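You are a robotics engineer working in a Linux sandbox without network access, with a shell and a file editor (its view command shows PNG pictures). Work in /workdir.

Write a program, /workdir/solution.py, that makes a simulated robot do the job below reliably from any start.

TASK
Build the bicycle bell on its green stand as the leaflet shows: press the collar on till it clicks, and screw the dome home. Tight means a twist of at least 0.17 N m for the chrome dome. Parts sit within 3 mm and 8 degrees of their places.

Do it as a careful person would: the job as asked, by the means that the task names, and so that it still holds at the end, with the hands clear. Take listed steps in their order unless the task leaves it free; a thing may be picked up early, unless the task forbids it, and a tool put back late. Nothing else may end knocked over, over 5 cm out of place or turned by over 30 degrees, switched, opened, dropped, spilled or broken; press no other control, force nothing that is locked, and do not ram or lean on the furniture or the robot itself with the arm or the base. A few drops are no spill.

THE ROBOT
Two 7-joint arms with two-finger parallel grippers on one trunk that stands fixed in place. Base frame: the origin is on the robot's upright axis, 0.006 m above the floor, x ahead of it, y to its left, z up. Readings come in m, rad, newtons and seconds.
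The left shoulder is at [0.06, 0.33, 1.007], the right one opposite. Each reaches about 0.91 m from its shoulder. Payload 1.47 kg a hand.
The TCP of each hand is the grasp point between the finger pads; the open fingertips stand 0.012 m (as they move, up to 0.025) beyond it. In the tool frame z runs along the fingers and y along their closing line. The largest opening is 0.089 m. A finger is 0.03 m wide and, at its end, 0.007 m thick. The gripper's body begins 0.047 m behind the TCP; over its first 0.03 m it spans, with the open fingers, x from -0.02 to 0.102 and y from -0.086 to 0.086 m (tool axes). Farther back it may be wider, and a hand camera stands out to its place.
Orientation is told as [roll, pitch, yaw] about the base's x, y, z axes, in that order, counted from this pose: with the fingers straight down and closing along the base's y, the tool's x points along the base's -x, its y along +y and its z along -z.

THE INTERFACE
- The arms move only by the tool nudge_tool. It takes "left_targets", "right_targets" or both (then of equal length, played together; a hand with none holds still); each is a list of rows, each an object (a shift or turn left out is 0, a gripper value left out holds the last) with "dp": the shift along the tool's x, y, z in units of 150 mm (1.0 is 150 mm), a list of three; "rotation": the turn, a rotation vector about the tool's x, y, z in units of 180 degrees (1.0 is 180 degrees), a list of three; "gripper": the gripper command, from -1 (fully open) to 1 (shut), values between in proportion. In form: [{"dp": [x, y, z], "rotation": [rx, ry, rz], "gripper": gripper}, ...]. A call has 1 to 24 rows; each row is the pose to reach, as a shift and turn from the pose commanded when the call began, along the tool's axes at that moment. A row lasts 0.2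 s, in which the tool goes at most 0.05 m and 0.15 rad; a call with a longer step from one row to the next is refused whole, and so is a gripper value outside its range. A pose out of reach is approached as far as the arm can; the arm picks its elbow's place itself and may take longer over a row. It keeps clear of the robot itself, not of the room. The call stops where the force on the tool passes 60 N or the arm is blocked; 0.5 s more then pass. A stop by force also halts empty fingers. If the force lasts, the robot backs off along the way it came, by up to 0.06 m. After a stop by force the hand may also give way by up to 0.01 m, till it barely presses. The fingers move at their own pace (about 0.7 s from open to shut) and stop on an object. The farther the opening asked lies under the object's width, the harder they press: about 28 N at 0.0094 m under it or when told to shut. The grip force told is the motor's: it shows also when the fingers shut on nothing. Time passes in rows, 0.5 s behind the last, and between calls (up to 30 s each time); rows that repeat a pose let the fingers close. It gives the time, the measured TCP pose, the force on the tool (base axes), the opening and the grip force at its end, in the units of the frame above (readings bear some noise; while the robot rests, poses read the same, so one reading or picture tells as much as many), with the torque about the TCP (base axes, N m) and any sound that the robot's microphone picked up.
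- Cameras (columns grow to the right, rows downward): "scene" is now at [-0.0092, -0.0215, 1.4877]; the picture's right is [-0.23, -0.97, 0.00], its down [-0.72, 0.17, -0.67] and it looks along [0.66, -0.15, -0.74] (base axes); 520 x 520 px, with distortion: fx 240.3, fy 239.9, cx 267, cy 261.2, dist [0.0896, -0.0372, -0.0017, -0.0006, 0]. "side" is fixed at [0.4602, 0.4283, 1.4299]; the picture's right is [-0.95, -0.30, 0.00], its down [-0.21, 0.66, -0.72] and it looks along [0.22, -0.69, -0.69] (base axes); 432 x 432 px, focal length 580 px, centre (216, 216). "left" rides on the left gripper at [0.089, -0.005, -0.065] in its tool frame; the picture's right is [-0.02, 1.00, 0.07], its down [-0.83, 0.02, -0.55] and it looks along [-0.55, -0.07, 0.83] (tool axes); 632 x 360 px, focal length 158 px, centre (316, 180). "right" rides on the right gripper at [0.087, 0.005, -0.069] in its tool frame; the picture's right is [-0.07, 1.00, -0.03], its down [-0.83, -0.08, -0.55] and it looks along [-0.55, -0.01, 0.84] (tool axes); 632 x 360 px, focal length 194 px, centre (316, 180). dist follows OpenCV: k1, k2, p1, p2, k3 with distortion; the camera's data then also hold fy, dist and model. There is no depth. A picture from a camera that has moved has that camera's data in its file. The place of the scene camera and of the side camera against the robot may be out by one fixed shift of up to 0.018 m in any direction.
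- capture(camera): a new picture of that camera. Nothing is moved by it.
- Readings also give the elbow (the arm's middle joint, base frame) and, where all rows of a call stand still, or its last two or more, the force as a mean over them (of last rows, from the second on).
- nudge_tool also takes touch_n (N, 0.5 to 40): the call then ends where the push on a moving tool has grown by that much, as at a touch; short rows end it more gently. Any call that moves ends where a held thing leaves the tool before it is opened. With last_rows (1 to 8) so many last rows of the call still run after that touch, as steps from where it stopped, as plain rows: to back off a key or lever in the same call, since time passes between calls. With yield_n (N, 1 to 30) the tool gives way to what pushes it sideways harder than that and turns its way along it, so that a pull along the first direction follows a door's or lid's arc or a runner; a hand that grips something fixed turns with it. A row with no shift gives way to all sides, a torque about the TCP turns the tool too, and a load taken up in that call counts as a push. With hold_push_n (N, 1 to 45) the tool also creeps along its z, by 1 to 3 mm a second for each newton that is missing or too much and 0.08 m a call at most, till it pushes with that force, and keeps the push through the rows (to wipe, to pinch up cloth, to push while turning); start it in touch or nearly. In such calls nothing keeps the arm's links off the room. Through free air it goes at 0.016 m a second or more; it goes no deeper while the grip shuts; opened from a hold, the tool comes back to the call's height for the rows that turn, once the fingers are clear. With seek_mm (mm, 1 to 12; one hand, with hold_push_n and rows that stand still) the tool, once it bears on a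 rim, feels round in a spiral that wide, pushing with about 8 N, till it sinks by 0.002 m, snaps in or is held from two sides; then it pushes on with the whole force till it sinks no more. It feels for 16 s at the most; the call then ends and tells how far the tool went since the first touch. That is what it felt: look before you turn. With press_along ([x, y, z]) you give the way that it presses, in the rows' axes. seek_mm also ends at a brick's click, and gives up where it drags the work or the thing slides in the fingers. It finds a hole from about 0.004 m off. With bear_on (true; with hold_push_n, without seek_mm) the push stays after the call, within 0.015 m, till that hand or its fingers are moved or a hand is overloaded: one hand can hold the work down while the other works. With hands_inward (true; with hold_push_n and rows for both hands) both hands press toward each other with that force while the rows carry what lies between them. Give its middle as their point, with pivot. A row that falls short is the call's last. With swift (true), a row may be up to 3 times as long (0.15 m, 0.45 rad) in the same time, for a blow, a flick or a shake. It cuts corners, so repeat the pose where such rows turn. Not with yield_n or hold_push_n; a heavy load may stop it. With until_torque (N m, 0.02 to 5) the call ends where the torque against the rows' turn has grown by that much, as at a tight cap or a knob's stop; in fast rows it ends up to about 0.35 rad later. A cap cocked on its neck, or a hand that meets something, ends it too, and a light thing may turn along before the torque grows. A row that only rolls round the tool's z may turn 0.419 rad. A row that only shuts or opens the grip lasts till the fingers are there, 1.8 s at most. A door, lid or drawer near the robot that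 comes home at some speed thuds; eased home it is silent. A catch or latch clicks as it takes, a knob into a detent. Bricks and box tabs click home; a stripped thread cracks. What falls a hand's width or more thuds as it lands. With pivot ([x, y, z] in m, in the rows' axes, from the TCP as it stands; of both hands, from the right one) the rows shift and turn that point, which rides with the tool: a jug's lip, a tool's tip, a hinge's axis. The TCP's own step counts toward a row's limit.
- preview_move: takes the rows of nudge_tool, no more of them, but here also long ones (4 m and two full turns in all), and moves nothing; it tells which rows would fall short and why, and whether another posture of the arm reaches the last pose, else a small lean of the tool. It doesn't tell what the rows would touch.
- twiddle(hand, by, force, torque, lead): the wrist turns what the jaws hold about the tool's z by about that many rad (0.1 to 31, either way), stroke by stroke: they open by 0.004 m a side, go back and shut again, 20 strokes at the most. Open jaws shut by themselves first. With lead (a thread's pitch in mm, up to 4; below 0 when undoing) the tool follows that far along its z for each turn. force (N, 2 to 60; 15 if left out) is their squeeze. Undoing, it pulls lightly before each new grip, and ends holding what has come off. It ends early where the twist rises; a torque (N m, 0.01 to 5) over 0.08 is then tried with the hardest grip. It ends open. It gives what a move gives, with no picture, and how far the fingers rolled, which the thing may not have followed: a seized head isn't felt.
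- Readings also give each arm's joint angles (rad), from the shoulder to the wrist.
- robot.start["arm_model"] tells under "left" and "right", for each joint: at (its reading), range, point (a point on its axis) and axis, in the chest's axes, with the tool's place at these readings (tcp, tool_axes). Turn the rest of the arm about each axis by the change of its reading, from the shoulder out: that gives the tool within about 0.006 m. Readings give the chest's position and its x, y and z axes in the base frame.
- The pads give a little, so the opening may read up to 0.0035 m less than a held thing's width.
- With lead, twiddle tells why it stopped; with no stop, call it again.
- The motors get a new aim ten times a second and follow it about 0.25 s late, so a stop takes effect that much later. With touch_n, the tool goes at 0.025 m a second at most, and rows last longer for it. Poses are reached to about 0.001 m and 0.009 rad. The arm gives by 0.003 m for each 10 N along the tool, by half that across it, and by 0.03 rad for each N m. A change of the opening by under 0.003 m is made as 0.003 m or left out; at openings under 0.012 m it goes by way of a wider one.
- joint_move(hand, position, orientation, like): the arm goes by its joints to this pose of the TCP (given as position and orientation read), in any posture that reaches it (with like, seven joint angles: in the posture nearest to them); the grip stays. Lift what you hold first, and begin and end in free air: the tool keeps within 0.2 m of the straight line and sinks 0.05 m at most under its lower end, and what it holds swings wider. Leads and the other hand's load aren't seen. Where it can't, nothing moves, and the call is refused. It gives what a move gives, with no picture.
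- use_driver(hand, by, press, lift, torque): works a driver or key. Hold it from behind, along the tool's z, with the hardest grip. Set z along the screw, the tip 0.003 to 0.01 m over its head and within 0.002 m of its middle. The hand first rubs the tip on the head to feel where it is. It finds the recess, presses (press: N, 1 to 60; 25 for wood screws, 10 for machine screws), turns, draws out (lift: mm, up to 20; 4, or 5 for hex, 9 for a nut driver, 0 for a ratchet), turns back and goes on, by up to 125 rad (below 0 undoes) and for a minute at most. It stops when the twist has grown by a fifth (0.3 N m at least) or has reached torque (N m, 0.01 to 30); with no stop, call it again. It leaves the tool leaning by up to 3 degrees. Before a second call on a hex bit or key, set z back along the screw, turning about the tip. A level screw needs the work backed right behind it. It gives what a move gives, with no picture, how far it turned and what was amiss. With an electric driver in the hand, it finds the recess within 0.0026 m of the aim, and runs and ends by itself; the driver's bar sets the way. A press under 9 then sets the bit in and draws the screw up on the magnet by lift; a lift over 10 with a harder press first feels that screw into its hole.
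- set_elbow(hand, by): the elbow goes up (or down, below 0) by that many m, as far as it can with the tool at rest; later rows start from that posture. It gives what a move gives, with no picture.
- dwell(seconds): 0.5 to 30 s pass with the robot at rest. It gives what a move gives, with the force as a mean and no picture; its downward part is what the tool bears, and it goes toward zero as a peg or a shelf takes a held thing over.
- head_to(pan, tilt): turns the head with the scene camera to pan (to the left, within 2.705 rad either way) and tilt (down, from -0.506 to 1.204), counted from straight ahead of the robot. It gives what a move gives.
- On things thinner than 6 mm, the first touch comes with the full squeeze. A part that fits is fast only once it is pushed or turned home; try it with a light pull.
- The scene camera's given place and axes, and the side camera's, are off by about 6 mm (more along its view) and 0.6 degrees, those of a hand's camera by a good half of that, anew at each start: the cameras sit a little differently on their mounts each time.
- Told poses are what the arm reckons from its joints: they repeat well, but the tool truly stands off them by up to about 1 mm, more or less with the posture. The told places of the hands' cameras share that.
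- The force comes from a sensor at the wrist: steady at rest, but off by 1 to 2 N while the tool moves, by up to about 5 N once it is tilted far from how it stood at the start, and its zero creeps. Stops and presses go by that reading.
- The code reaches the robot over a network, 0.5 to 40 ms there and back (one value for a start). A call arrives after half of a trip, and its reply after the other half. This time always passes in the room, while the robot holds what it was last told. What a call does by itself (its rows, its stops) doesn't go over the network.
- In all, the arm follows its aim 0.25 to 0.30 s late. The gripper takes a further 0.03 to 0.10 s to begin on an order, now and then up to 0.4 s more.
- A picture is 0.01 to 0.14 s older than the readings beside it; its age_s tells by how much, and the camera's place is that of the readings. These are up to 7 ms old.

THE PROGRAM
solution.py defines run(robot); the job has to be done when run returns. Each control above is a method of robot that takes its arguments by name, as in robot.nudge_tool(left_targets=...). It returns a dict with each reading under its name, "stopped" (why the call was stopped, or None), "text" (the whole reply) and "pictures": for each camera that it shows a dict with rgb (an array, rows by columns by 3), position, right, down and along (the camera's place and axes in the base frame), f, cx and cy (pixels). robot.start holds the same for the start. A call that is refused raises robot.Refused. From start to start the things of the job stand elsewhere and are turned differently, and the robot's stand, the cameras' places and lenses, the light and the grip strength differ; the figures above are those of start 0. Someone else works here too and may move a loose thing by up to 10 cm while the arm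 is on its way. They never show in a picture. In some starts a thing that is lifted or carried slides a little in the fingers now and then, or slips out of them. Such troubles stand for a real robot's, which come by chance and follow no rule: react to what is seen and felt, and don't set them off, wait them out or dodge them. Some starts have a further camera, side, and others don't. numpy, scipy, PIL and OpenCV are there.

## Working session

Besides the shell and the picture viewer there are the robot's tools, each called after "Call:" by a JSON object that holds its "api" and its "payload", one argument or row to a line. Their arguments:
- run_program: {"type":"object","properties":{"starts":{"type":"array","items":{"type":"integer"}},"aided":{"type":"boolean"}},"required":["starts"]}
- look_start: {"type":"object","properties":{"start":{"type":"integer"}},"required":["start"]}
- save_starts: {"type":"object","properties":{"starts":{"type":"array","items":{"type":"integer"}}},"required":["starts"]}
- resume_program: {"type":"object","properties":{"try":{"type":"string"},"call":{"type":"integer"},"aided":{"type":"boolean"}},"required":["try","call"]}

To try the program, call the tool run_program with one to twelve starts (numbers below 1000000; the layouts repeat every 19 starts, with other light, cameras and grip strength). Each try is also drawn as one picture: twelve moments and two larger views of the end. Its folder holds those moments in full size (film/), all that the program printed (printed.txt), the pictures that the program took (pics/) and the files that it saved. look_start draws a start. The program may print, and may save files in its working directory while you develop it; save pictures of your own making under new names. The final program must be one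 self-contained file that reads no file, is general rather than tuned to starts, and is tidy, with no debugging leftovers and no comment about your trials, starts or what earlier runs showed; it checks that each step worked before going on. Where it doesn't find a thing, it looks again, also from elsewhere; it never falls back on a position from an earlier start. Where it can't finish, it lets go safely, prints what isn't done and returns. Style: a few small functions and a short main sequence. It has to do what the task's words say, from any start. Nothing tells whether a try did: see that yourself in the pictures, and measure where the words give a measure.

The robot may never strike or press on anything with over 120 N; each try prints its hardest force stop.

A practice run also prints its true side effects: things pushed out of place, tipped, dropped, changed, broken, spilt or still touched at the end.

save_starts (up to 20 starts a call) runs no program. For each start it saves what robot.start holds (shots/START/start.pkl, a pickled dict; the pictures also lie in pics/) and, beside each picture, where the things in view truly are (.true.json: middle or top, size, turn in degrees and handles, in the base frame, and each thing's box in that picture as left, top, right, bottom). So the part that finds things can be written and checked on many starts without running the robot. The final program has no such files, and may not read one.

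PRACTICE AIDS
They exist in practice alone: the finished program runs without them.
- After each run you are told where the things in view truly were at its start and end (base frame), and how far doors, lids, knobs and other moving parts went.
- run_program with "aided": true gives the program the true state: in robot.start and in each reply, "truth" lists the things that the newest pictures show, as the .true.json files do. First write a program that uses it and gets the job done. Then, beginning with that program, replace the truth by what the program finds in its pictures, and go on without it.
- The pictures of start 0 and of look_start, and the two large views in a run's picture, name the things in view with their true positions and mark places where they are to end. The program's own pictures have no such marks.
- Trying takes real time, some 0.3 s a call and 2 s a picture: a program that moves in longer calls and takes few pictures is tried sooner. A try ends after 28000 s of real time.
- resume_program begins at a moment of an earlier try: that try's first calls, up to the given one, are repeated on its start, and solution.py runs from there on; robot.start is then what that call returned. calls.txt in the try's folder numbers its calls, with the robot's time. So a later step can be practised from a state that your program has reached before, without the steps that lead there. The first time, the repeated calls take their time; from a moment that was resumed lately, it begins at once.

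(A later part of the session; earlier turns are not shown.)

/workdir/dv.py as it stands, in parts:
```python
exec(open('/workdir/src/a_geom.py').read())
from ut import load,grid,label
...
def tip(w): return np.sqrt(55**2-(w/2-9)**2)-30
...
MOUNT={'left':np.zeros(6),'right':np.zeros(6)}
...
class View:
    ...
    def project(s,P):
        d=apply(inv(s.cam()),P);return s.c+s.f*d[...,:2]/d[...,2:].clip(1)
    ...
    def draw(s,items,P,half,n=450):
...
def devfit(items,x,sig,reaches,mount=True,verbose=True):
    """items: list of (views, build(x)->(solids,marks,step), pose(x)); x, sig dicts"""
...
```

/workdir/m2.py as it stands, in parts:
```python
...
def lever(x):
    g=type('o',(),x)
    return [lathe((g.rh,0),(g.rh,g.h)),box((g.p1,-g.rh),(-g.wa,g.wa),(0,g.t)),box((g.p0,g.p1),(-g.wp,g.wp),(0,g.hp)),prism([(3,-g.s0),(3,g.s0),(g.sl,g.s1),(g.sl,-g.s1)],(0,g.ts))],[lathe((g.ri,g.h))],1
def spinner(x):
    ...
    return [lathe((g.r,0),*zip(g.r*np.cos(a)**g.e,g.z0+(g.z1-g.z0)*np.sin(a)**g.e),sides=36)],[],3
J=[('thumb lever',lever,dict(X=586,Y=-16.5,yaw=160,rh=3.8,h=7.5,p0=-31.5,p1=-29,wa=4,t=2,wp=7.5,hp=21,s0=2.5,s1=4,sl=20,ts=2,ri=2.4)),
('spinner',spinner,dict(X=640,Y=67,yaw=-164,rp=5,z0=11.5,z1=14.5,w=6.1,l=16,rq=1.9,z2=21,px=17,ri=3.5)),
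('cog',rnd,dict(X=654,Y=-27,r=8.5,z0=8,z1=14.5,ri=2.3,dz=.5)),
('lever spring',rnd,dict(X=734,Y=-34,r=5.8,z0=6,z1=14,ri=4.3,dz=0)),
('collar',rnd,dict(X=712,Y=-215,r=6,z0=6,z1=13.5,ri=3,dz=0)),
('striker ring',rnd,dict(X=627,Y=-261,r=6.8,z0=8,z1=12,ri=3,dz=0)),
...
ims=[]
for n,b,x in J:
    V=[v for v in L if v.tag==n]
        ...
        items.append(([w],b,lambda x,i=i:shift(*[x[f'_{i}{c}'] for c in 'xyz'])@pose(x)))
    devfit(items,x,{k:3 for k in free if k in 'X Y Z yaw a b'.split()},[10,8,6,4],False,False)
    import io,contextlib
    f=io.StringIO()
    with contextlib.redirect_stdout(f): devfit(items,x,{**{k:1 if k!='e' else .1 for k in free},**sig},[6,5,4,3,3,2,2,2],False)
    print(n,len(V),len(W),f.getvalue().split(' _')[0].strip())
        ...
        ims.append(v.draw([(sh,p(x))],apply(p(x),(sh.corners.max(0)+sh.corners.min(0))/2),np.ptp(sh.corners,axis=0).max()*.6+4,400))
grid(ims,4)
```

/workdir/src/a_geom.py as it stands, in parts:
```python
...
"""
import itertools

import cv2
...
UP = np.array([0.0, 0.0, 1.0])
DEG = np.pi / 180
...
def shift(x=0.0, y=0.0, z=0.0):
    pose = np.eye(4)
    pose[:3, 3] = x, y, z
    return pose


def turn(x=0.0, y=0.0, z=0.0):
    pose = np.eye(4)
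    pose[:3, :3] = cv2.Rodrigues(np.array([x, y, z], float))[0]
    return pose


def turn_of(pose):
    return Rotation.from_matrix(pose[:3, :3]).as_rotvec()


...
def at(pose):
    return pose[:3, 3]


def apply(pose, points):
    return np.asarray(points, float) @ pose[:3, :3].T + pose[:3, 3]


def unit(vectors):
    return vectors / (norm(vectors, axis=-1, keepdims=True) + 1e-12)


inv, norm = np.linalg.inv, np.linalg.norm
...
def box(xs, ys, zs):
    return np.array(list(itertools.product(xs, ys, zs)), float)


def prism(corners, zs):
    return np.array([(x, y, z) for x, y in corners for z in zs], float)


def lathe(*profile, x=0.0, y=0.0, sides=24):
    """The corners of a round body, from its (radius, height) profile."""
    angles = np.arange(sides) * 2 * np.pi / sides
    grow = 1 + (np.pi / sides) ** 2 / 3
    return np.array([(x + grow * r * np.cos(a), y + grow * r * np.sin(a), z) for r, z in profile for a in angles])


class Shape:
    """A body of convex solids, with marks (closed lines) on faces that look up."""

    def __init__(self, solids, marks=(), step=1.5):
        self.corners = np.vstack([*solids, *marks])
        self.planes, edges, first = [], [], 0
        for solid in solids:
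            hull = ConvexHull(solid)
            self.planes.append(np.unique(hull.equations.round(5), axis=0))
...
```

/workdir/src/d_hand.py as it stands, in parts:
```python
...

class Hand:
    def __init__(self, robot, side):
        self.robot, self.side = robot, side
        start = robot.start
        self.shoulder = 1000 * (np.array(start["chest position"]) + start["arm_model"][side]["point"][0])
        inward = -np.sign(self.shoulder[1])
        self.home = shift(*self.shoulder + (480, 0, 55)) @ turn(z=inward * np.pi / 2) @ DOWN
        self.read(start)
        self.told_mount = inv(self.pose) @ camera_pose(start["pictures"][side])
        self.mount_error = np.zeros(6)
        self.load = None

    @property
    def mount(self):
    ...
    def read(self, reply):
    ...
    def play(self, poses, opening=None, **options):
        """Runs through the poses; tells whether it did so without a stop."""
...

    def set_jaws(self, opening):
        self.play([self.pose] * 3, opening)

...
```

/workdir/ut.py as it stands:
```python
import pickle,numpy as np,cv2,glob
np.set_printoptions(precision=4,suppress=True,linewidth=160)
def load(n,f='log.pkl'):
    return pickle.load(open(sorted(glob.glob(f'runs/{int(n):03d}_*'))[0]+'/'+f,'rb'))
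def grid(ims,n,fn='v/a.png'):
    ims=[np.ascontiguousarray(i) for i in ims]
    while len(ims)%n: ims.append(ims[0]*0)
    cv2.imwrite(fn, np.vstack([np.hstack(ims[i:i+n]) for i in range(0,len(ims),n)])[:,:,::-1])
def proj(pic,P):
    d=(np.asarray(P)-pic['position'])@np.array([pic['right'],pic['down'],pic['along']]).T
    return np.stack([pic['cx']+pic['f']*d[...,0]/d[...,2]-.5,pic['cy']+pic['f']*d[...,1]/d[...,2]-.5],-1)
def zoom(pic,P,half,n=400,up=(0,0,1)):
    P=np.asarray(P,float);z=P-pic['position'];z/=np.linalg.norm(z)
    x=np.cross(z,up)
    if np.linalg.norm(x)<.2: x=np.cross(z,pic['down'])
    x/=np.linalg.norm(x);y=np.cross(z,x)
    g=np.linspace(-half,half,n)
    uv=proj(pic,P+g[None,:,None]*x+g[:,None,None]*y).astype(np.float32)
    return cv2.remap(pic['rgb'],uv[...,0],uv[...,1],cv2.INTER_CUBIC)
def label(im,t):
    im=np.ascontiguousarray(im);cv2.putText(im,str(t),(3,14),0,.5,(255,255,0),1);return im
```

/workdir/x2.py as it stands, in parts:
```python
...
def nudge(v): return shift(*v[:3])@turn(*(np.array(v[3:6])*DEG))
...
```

View /workdir/v/a.png

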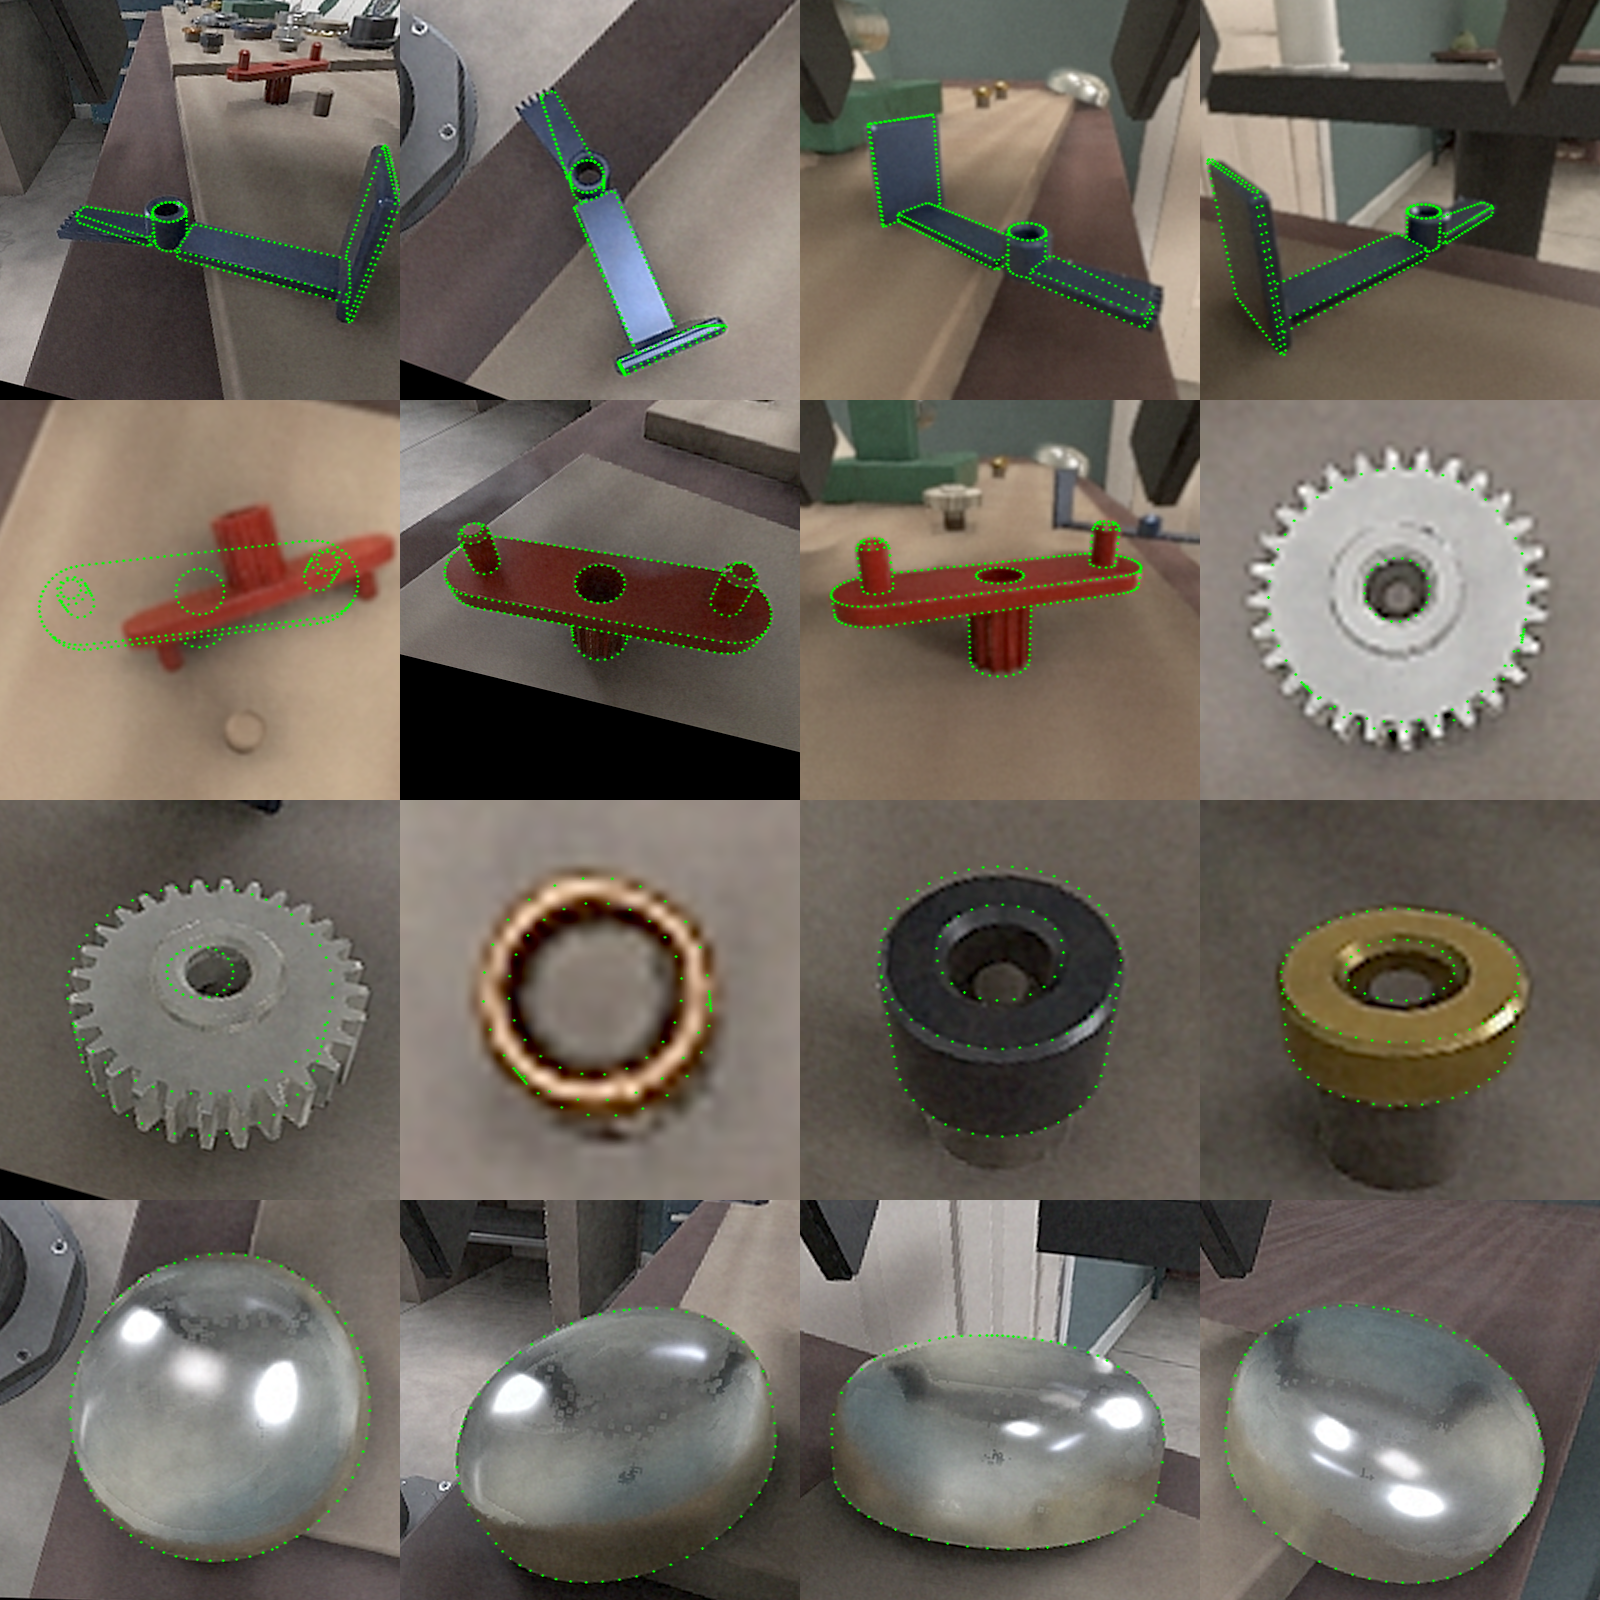

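```bash
cd /workdir; python3 - <<'E'
s=open('m2.py').read()
s=s.replace("prism([(3,-g.s0),(3,g.s0),(g.sl,g.s1),(g.sl,-g.s1)],(0,g.ts))]","apply(turn(z=g.sa*DEG),prism([(3,-g.s0),(3,g.s0),(g.sl,g.s1),(g.sl,-g.s1)],(0,g.ts)))]")
s=s.replace("X=586,Y=-16.5,yaw=160,rh=3.8,h=7.5,p0=-31.5,p1=-29","X=584.1,Y=-13.2,yaw=148.5,sa=10,rh=3.6,h=6.8,p0=-32.6,p1=-30.5")
s=s.replace("for n,b,x in J:","for n,b,x in J[:1]:").replace("[10,8,6,4]","[3]").replace("[6,5,4,3,3,2,2,2]","[3,3,2,2,2,1.5,1.5]").replace("grid(ims,4)","")
s+='''
def fing(x):
    g=type('o',(),x);w=88.8;z=tip(w)+g.dz;S=[]
    for s in(-1,1):
        S.append(np.array([(a*u,s*(w/2+y),z-v) for a in(-1,1) for y in(g.y0,g.y1) for u,v in((g.hw-g.r,0),(g.hw-.3*g.r,.3*g.r),(g.hw,g.r),(g.hw,g.l))]))
    return S,[],1
for sd in('right','left'):
    x=dict(dz=0,y0=0,y1=6,hw=16,r=3,l=38)
    V=[v for v in L if v.side==sd][:14]
    for v in V: v.jaws=Shape([box((0,1),(0,1),(-500,-499))])
    devfit([([v],fing,lambda x,v=v:v.tool) for v in V],x,{k:2 for k in x},[4,3,3,2,2],False)
    for v in V[1:3]:
        for s in(-1,1): ims.append(v.draw([(Shape(*fing(x)),v.tool)],apply(v.tool,[0,s*46,-8]),32,400))
grid(ims,4)
'''
open('m3.py','w').write(s)
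E
python3 m3.py
```

```text
thumb lever 6 10 inl 0.40 med 0.34 X=583.84(0.01) Y=-12.41(0.01) yaw=146.77(0.02) sa=10.92(0.06) rh=3.62(0.01) h=7.24(0.02) p0=-32.75(0.02) p1=-30.61(0.02) wa=3.98(0.01) t=2.01(0.02) wp=7.73(0.01) hp=20.97(0.02) s0=2.77(0.02) s1=4.22(0.02) sl=20.15(0.03) ts=2.08(0.03) ri=2.70(0.01)
inl 0.47 med 0.32 dz=-1.64(0.03) y0=0.16(0.01) y1=7.98(0.01) hw=14.73(0.02) r=-0.00(0.03) l=37.29(0.03)
inl 0.34 med 0.48 dz=-0.71(0.05) y0=0.28(0.01) y1=8.37(0.02) hw=14.55(0.03) r=0.38(0.05) l=37.55(0.05)
```

View /workdir/v/a.png

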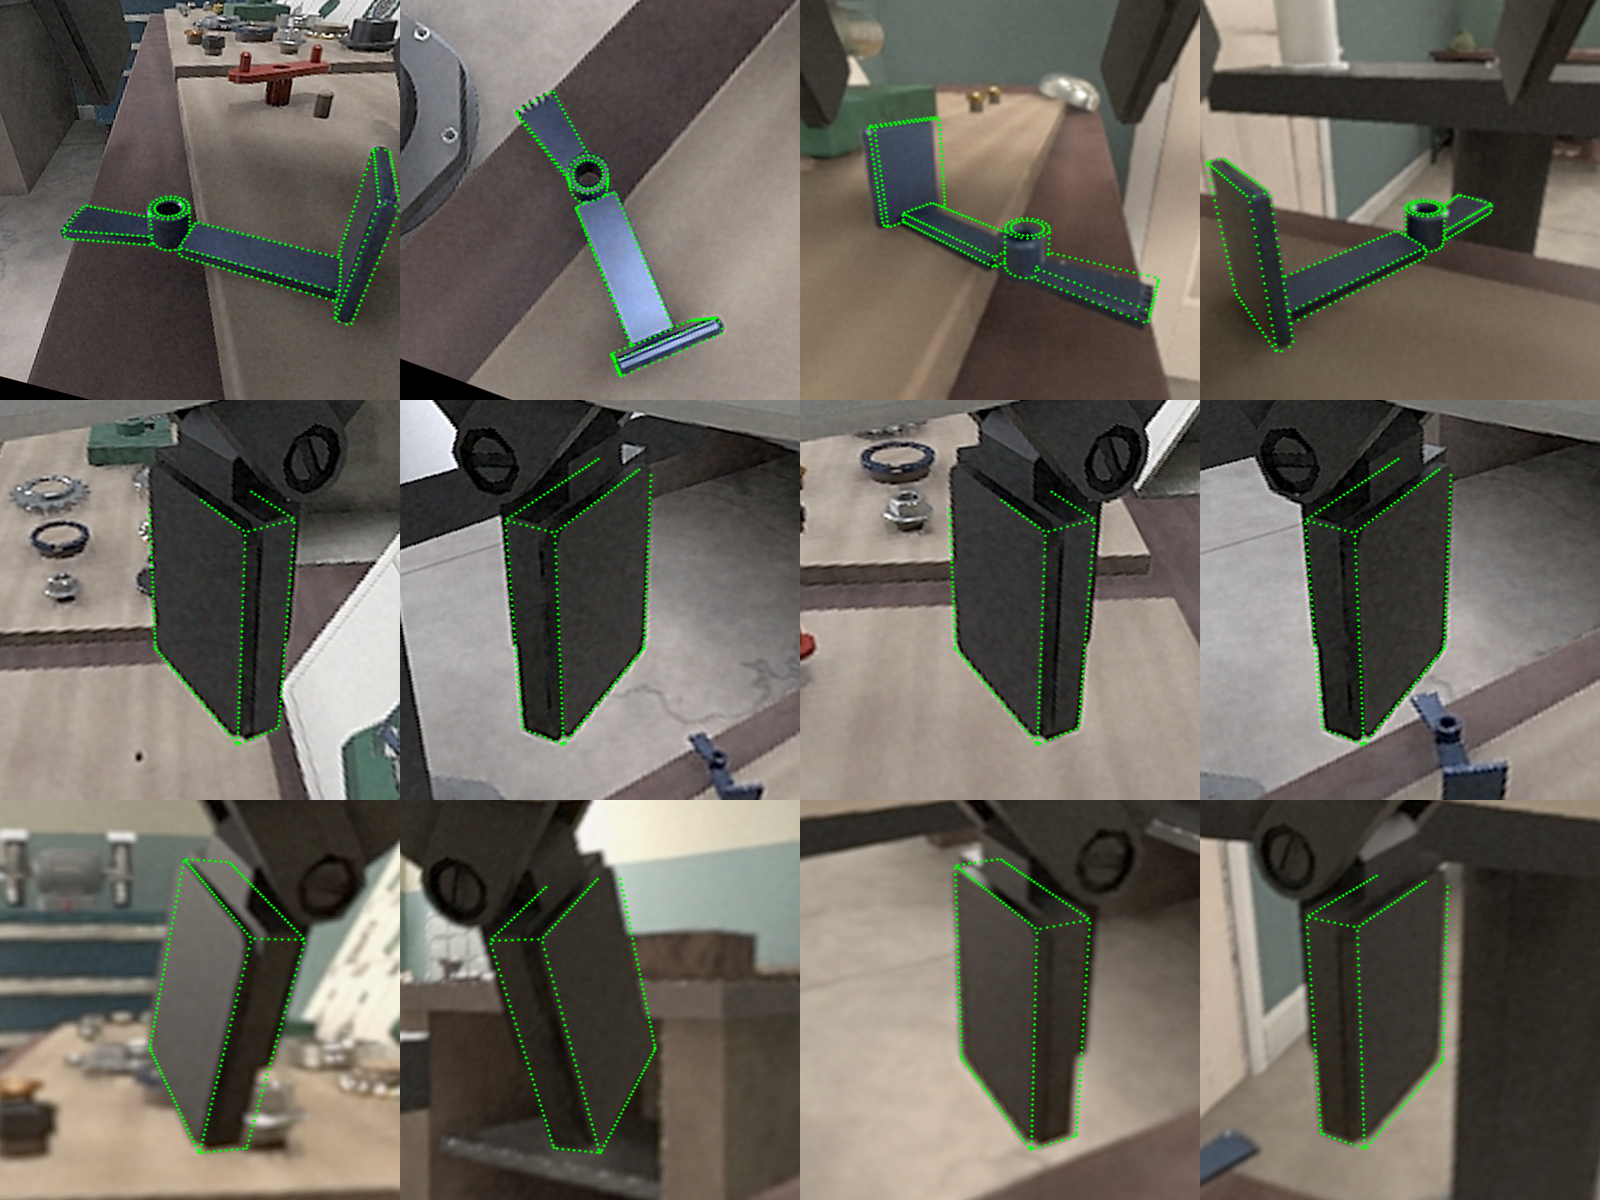

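```bash
cd /workdir; cp src/a_geom.py dv_geom.py; sed -i "s#/workdir/src/a_geom.py#/workdir/dv_geom.py#" dv.py; python3 - <<'E'
s=open('src/a_geom.py').read()
s=s[:s.index('class Shape')]
s=s.replace('''def turn_of(pose):''','''def nudge(change):
    """A small move: three shifts and three turns in degrees."""
    return shift(*change[:3]) @ turn(*np.asarray(change[3:6]) * DEG)


def turn_of(pose):''')
s+='''def circle(radius, z, start=0, end=360, sides=24):
    angles = np.linspace(start, end, sides + 1) * DEG
    return np.stack([radius * np.cos(angles), radius * np.sin(angles), np.full(sides + 1, z)], axis=1)


class Shape:
    """A body of convex solids. Marks are lines on faces that look up; screens are solids without edges."""

    def __init__(self, solids, marks=(), screens=(), size=1.0, step=1.2):
        hulls = [ConvexHull(size * solid) for solid in (*solids, *screens)]
        planes = [np.unique(hull.equations.round(4), axis=0) for hull in hulls]
        self.planes = np.vstack(planes)
        self.firsts = np.cumsum([0] + [len(group) for group in planes[:-1]])
        edges = [(size * a, size * b, np.array([UP, UP]), True) for mark in marks for a, b in zip(mark, mark[1:])]
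        for hull in hulls[:len(solids)]:
            for face, others in enumerate(hull.neighbors):
                for other in others[others > face]:
                    ends = hull.points[np.intersect1d(hull.simplices[face], hull.simplices[other])]
                    normals = hull.equations[[face, other], :3]
                    if normals[0] @ normals[1] < 0.99999:
                        edges.append((*ends, normals, normals[0] @ normals[1] < 0.75))
        samples = []
        for a, b, normals, sharp in edges:
            count = max(1, round(norm(b - a) / step))
            samples += [(a + (b - a) * (n + 0.5) / count, unit(b - a), normals, sharp) for n in range(count)]
        self.points, self.tangents, self.normals, self.sharp = map(np.array, zip(*samples))
        self.sparse = self.points[np.unique((self.points / 2.5).round(), axis=0, return_index=True)[1]]
        self.middle = (self.points.min(0) + self.points.max(0)) / 2
        self.radius = norm(self.points - self.middle, axis=1).max()

    def hides(self, points, eye):
        """Which of the points the body hides from the eye."""
        rate = (eye - points) @ self.planes[:, :3].T + 1e-12
        cut = -(points @ self.planes[:, :3].T + self.planes[:, 3] + 0.03) / rate
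        enter = np.maximum.reduceat(np.where(rate < 0, cut, 0).clip(0), self.firsts, axis=1)
        leave = np.minimum.reduceat(np.where(rate > 0, cut, 1).clip(max=1), self.firsts, axis=1)
        return (enter < leave).any(1)

    def outline(self, eye):
        """The indices of the edge samples that show from the eye."""
        facing = np.einsum("nfk,nk->nf", self.normals, eye - self.points) > 0
        shown = np.flatnonzero((facing[:, 0] != facing[:, 1]) | self.sharp & facing.any(1))
        return shown[~self.hides(self.points[shown], eye)]

    def distance(self, points):
        """About how far the nearest of the points lies outside the body."""
        heights = points @ self.planes[:, :3].T + self.planes[:, 3]
        return np.maximum.reduceat(heights, self.firsts, axis=1).min()


def gap(shape, pose, things, enough=15.0):
    """How much room a shape has among things (pairs of shape and pose)."""
    room = enough
    for other, place in things:
        relative = inv(pose) @ place
        if shape.distance(apply(relative, [other.middle])) - other.radius < room:
            room = min(room, shape.distance(apply(relative, other.sparse)),
                       other.distance(apply(inv(relative), shape.sparse)))
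    return room
'''
s=s.replace("import itertools\n","import functools\nimport itertools\n")
open('src/a_geom.py','w').write(s)
E
cat > src/b_kit.py <<'E'


# ---------------------------------------------------------------- the kit
# The stand's frame has its origin on the board under the post, x to the right and y toward the leaflet.
# A part's frame has its origin at the lower end of its bore. The figures are those of a kit of size 1.

FLOOR, RIM, SHOULDER, POST_TOP = 63.2, 69.3, 77.5, 90.3
LEVER_PIN, COG_PIN, PIN_TOP = (-2.0, -18.25), (13.72, 0.0), 73.8
SPINNER_ARM = 17.2
BOARD_X, BOARD_Y, BOARD_THICKNESS = (-222.6, 222.6), (-101.0, 91.0), 12.2
PEGS = {"spring": [(-86, 35.7, 6.0)], "cog": [(-86, -40.5, 5.0)], "collar": [(86, 30, 5.8)],
        "ring": [(86, -46, 8.2), (136, -46, 8.2)]}
SPARE_PEGS = [(-159, -52), (-161, 27)]


def stand_shape(size):
    def pin(radius, bottom, top, x=0.0, y=0.0):
        return lathe((radius, bottom), (radius, top - 0.9), (radius - 0.9, top), x=x, y=y, sides=12)

    rim = [circle(radius, RIM, -96, 227, 72) for radius in (27.15, 28.35)]
    wall = [np.vstack([circle(r, z, a, a + 19, 1) for r in (27.6, 28.3) for z in (FLOOR - 1, RIM - 0.1)])
            for a in range(-96, 227, 19)]
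    tab = prism([(-19.2, -20), (-27.7, -28.3), (-19.4, -35.6), (-9, -38.6), (-6.2, -27)], (FLOOR - 1.8, FLOOR))
    return Shape([box((-45.55, 45.55), (-35.3, 35.3), (0, 19.1)), box((-38.5, -24.8), (-13.7, 13.7), (19.1, 56.7)),
                  lathe((10.5, -24.8), (10.5, 36.4), x=45.4, sides=16)[:, ::-1],
                  lathe((28.35, 60.5), (27.15, FLOOR), sides=48), tab,
                  pin(2.03, FLOOR, PIN_TOP, *LEVER_PIN), pin(2.03, FLOOR, PIN_TOP, *COG_PIN),
                  lathe((3.2, FLOOR), (3.2, SHOULDER), sides=12), pin(2.58, SHOULDER, POST_TOP)],
                 rim, wall, size, step=1.8)


def board_shape(size):
    return Shape([box(BOARD_X, BOARD_Y, (-BOARD_THICKNESS, 0))], size=size, step=5)


def surroundings_shape(size):
    """What stands about the board: table, leaflets, the next kit, the wall and the pegs."""
    table, back = -BOARD_THICKNESS * size, BOARD_Y[1] * size + 14
    slope = [(back, table), (back + 150, table + 280), (400, table + 280), (400, table)]
    pegs = [lathe((4.6, 0), (4.6, z), (2, z + 3.5), x=x, y=y, sides=8) for group in PEGS.values() for x, y, z in group]
    pegs += [lathe((3, 0), (3, 9), x=x, y=y, sides=8) for x, y in SPARE_PEGS]
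    return Shape([box((-900, 600), (-175, 400), (-80, table)), box((-900, -282), (-120, 150), (table, 2)),
                  box((-900, -300), (-110, 150), (0, 26)), box((560, 600), (-600, 400), (0, 600)),
                  np.array([(x, y, z) for x in (-900, 225 * size) for y, z in slope]),
                  *[size * peg for peg in pegs]], step=40)


class Part:
    """A loose part. A hold is (frame, width): the jaws close along the frame's y, on its origin.

    The first of the holds is the one for fitting; entry is how far over its seat the part meets its pin.
    """

    def __init__(self, name, size, solids, bore, holds, seat, entry, symmetry):
        self.name, self.symmetry, self.entry = name, symmetry, size * entry
        self.shape = Shape(solids, [circle(*bore)] if bore else [], size=size, step=3 if name == "dome" else 1.2)
        self.holds = [(shift(*size * np.array(point)) @ frame, size * width) for point, frame, width in holds]
        self.seat = shift(*size * np.array(seat[:3])) @ turn(z=seat[3] * DEG)
        self.height = self.shape.points[:, 2].max()
        self.pose = None
        self.fitted = False

    def turns(self):
        """The turns about its bore that leave the part as it is."""
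        return [turn(z=2 * np.pi * n / self.symmetry) for n in range(self.symmetry)]

    def middle(self):
        return apply(self.pose, self.shape.middle)


ROUND = 24


def kit_parts(size):
    """The parts in the leaflet's order."""
    across, along, flat = np.eye(4), turn(z=np.pi / 2), turn(x=np.pi / 2)
    sector = apply(turn(z=10.9 * DEG), prism([(3, -2.8), (3, 2.8), (20.2, 4.2), (20.2, -4.2)], (0, 2)))
    lever = [lathe((3.62, 0), (3.62, 7.2), sides=16), box((-30.6, -3.6), (-4, 4), (0, 2)),
             box((-32.75, -30.6), (-7.7, 7.7), (0, 21)), sector]
    ends = (-SPINNER_ARM, SPINNER_ARM)
    spinner = [lathe((4.76, 0), (4.76, 11.6), sides=16), np.vstack([lathe((6, 11.6), (6, 14.5), x=x) for x in ends]),
               *[lathe((1.97, 14.5), (1.97, 20.4), (1.4, 21), x=x, sides=12) for x in ends]]
    crown = [(29.5 * np.cos(a) ** 0.89, 7.35 + 15.4 * np.sin(a) ** 0.89) for a in np.linspace(0, 1.4, 7)]
    return [
        Part("lever", size, lever, (2.6, 7.2),
             [((-31.7, 0, 10), along, 2.15), ((-31.7, 0, 12), across, 15.4), ((0, 0, 4.5), across, 7.3),
              ((0, 0, 3.6), flat, 7.2)], (*LEVER_PIN, FLOOR, 35.8), PIN_TOP - FLOOR, 1),
        Part("spring", size, [lathe((5.65, 0), (5.65, 8.1))], (4.3, 8.1), [((0, 0, 6.4), across, 11.4)],
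             (*LEVER_PIN, FLOOR + 2, 0), PIN_TOP - FLOOR - 2, ROUND),
        Part("cog", size, [lathe((8.75, 4), (8.75, 9.5)), lathe((4, 0), (4, 10.2), sides=16)], (2.2, 10.2),
             [((0, 0, 8.3), across, 18)], (*COG_PIN, FLOOR, 0), PIN_TOP - FLOOR, ROUND),
        Part("spinner", size, spinner, (3.52, 14.5),
             [((0, 0, 13), across, 12), ((0, 0, 13), along, 46.4), ((0, 0, 5), along, 9.5), ((0, 0, 7.2), flat, 14.5)],
             (0, 0, FLOOR, 0), POST_TOP - FLOOR, 2),
        *[Part("ring", size, [lathe((6.55, 0), (6.55, 4.1))], (2.8, 4.1), [((0, 0, 2.7), across, 13.4)],
               (x, 0, FLOOR + 14.5, 0), 6.5, ROUND) for x in ends],
        Part("collar", size, [lathe((6.05, 0), (6.05, 7.6))], (3.1, 7.6), [((0, 0, 6.3), across, 12)],
             (0, 0, FLOOR + 14.5, 0), POST_TOP - FLOOR - 14.5, ROUND),
        Part("dome", size, [lathe((29.5, 0), *crown, sides=36)], None, [((0, 0, 3.8), across, 59)],
             (0, 0, RIM + 1, 0), POST_TOP - RIM - 1, ROUND)]


def fingertip(opening):
    """How far the fingertips stand beyond the TCP: the fingers swing on links."""
    return np.sqrt(55 ** 2 - (opening / 2 - 9) ** 2) - 30.8


@functools.cache
def jaw_solids(opening):
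    tip, half, solids = fingertip(opening), opening / 2, []
    for side in (-1, 1):
        links = [box((-15, 15), (half + 2, half + 22), (tip - 42,)), box((-15, 15), (10, half + 42), (tip - 75,))]
        solids += [solid * (1, side, 1) for solid in (box((-15, 15), (half, half + 7), (tip - 42, tip)),
                                                      box((-9, 9), (half, half + 12), (tip - 42, tip - 8)),
                                                      np.vstack(links))]
    return solids + [np.vstack([box((-22, 22), (-45, 45), (-47,)), box((-40, 40), (-62, 62), (-105, -250))])]


@functools.cache
def jaw_shape(opening):
    return Shape(jaw_solids(opening), step=50)


@functools.cache
def hand_shape(opening):
    extras = [box((-62, -30), (-30, 30), (-150, -72)), box((66, 114), (-32, 32), (-100, -44))]
    return Shape(jaw_solids(opening) + extras, step=9)


def pad_shape(opening):
    """The far and lower edges of the pads' faces, which the hand's own camera sees against the room."""
    tip = fingertip(opening)
    lines = [np.array([(-14.7, y, tip - 30), (-14.7, y, tip - 3)]) for y in (-opening / 2 - 0.15, opening / 2 + 0.15)]
    lines += [np.array([(-12, line[0, 1], tip), (12, line[0, 1], tip)]) for line in lines]
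    return Shape([], [line * (-1, 1, -1) for line in lines], [box((0, 1), (0, 1), (300, 301))])
E
cat > src/c_vision.py <<'E'


# ---------------------------------------------------------------- pictures

CONTRASTS = np.array([[0.33, 0.34, 0.33], [1, -1, 0], [0.35, 0.35, -0.7]], np.float32)


def camera_pose(picture):
    pose = shift(*1000 * np.array(picture["position"]))
    pose[:3, :3] = np.transpose([picture["right"], picture["down"], picture["along"]])
    return pose


def sample(image, pixels, how=cv2.INTER_LINEAR):
    """The image's values at an array of (column, row) places."""
    flat = pixels.reshape(-1, 2).astype(np.float32)
    padded = np.vstack([flat, np.zeros((1000 - len(flat) % 1000, 2), np.float32)]).reshape(-1, 1000, 2)
    values = cv2.remap(image, padded, None, how, borderMode=cv2.BORDER_REPLICATE)
    return values.reshape(-1, *image.shape[2:])[:len(flat)].reshape(*pixels.shape[:-1], *image.shape[2:])


class View:
    """A picture from a hand's camera."""

    def __init__(self, picture, hand):
        self.hand, self.rgb, self.focal = hand, picture["rgb"], picture["f"]
        self.centre = np.array([picture["cx"], picture["cy"]]) - 0.5
        self.tool = camera_pose(picture) @ inv(hand.told_mount)
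        self.opening = hand.opening
        self.contrasts = cv2.GaussianBlur(self.rgb.astype(np.float32) @ CONTRASTS.T, (0, 0), 0.7)

    @property
    def camera(self):
        return self.tool @ self.hand.mount

    def pixels(self, points, pose=np.eye(4)):
        local = apply(inv(self.camera) @ pose, points)
        return self.centre + self.focal * local[..., :2] / local[..., 2:].clip(1)

    def shows(self, points, screens=()):
        """Which of the points are in the picture, and hidden neither by the jaws nor by the screens."""
        pixels = self.pixels(points)
        shown = ((pixels > 3) & (pixels < np.array(self.rgb.shape[1::-1]) - (4, 50))).all(1)
        for shape, pose in [(jaw_shape(max(0, round(self.opening - 1))), self.tool @ shift(z=0.6)), *screens]:
            shown[shown] = ~shape.hides(apply(inv(pose), points[shown]), apply(inv(pose), at(self.camera)))
        return shown

    def outline(self, shape, pose, screens=()):
        """The visible edge points of a shape, their pixels, and the directions across the edges there."""
        index = shape.outline(apply(inv(pose), at(self.camera)))
        index = index[self.shows(apply(pose, shape.points[index]), screens)] if screens is not None else index
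        points = shape.points[index]
        pixels = self.pixels(points, pose)
        along = unit(self.pixels(points + 0.1 * shape.tangents[index], pose) - pixels)
        return points, pixels, along[:, ::-1] * (1, -1)

    def nearest_edges(self, pixels, across, reach):
        """How far across from each pixel the picture has an edge, and how clear that is (0 to 1)."""
        offsets = np.arange(-reach - 1, reach + 1.1, 0.5)
        line = sample(self.contrasts, pixels[:, None] + offsets[:, None] * across[:, None], cv2.INTER_CUBIC)
        slope = norm(line[:, 2:] - line[:, :-2], axis=2) / (line[..., 0].mean(1, keepdims=True) + 30)
        before, here, after, offsets = slope[:, :-2], slope[:, 1:-1], slope[:, 2:], offsets[2:-2]
        clear = (here >= before) * (here >= after) * here ** 2 / (here ** 2 + 0.06 ** 2)
        best = np.arange(len(pixels)), np.argmax(clear * np.exp(-2 * (offsets / reach) ** 2), axis=1)
        between = (after[best] - before[best]) / (2 * here[best] - before[best] - after[best] + 1e-9)
        return offsets[best[1]] + 0.25 * between.clip(-1, 1), clear[best]

    def agreement(self, shape, pose, screens=()):
        """The share of a shape's outline that lies on edges of the picture."""
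        _, pixels, across = self.outline(shape, pose, screens)
        offsets, clear = self.nearest_edges(pixels, across, 2)
        return np.sum(clear * np.exp(-offsets ** 2)) / (len(pixels) + 3)


def fit(layers, place, spread, reaches):
    """Finds the parameters that put outlines on the pictures' edges.

    A layer is (view, shape, screens), and place(parameters) gives the pose of each. The parameters are
    expected within their spread of zero. Each round looks for edges within one of the reaches (pixels).
    """
    spread = np.asarray(spread, float)
    state = np.zeros(len(spread))
    for reach in reaches:
        matches, clear = [], []
        for (view, shape, screens), pose in zip(layers, place(state * spread)):
            points, pixels, across = view.outline(shape, pose, screens)
            offsets, weights = view.nearest_edges(pixels, across, reach)
            matches.append((view, points, pixels + offsets[:, None] * across, across))
            clear.append(weights)

        def misses(trial):
            return np.concatenate([((view.pixels(points, pose) - edges) * across).sum(1)
                                   for (view, points, edges, across), pose in zip(matches, place(trial * spread))])

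        miss, step = misses(state), np.zeros(len(state))
        slopes = np.array([(misses(state + 1e-3 * axis) - miss) / 1e-3 for axis in np.eye(len(state))])
        for _ in range(6):
            weighted = slopes * np.concatenate(clear) / (1 + ((miss + step @ slopes) / (0.25 * reach)) ** 2) / reach
            step = -np.linalg.solve(weighted @ slopes.T + np.eye(len(state)), weighted @ miss + state)
        state += step
    place(state * spread)
    return state * spread


def fit_pose(views, shape, pose, spread, reaches=(5, 4, 3, 2, 2), screens=()):
    """Refines the pose of a thing at rest; the spread is along and about the base axes."""
    pivot = shift(*apply(pose, shape.middle))

    def place(change):
        return [pivot @ nudge(change) @ inv(pivot) @ pose] * len(views)

    return place(fit([(view, shape, screens) for view in views], place, spread, reaches))[0]
E
python3 - <<'E'
s=open('/workdir/src/d_hand.py').read()
s=s.replace('''class Hand:''','''FULL_STRETCH = 647.0
ELBOW_UP = [0.0, 0.0, 0.0, 1.77, 0.0, 1.37, 1.57]


class Hand:''')
s=s.replace("        self.load = None\n","        self.load = None\n        self.grip = np.eye(4)\n")
s=s.replace('''    def set_jaws''','''    def lower(self, depth, force=3.5, pace=0.8):
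        """Goes straight down; tells whether it touched something."""
        steps = np.linspace(0, depth, int(depth / pace) + 2)[1:]
        return not self.play([shift(z=-step) @ self.pose for step in steps], touch_n=force)

    def set_jaws''')
open('/workdir/src/d_hand.py','w').write(s)
E
python3 -c "
from dv import *
xs,M=pickle.load(open('m1b.pkl','rb'));MOUNT.update(M)
L=[View(r) for r in load(8) if r['tag']=='far']
K=shift(xs['X'],xs['Y'],xs['Z'])@turn(z=xs['yaw']*DEG)
X,Y=np.meshgrid(np.arange(-450,700),np.arange(200,-250,-1))
ims=[]
for v,z in((L[0],0),(L[5],-13)):
    im=cv2.remap(v.rgb,v.project(apply(K,np.stack([X,Y,X*0+z],-1))).astype(np.float32),None,1)
    for x in range(-400,700,100): cv2.putText(im,'|%d'%x,(x+448,440),0,.4,(255,255,0))
    for y in range(-200,200,50): cv2.putText(im,'_%d'%y,(0,200-y),0,.4,(255,255,0))
    ims.append(im)
grid(ims,1)
"
```

```text
(no output)
```

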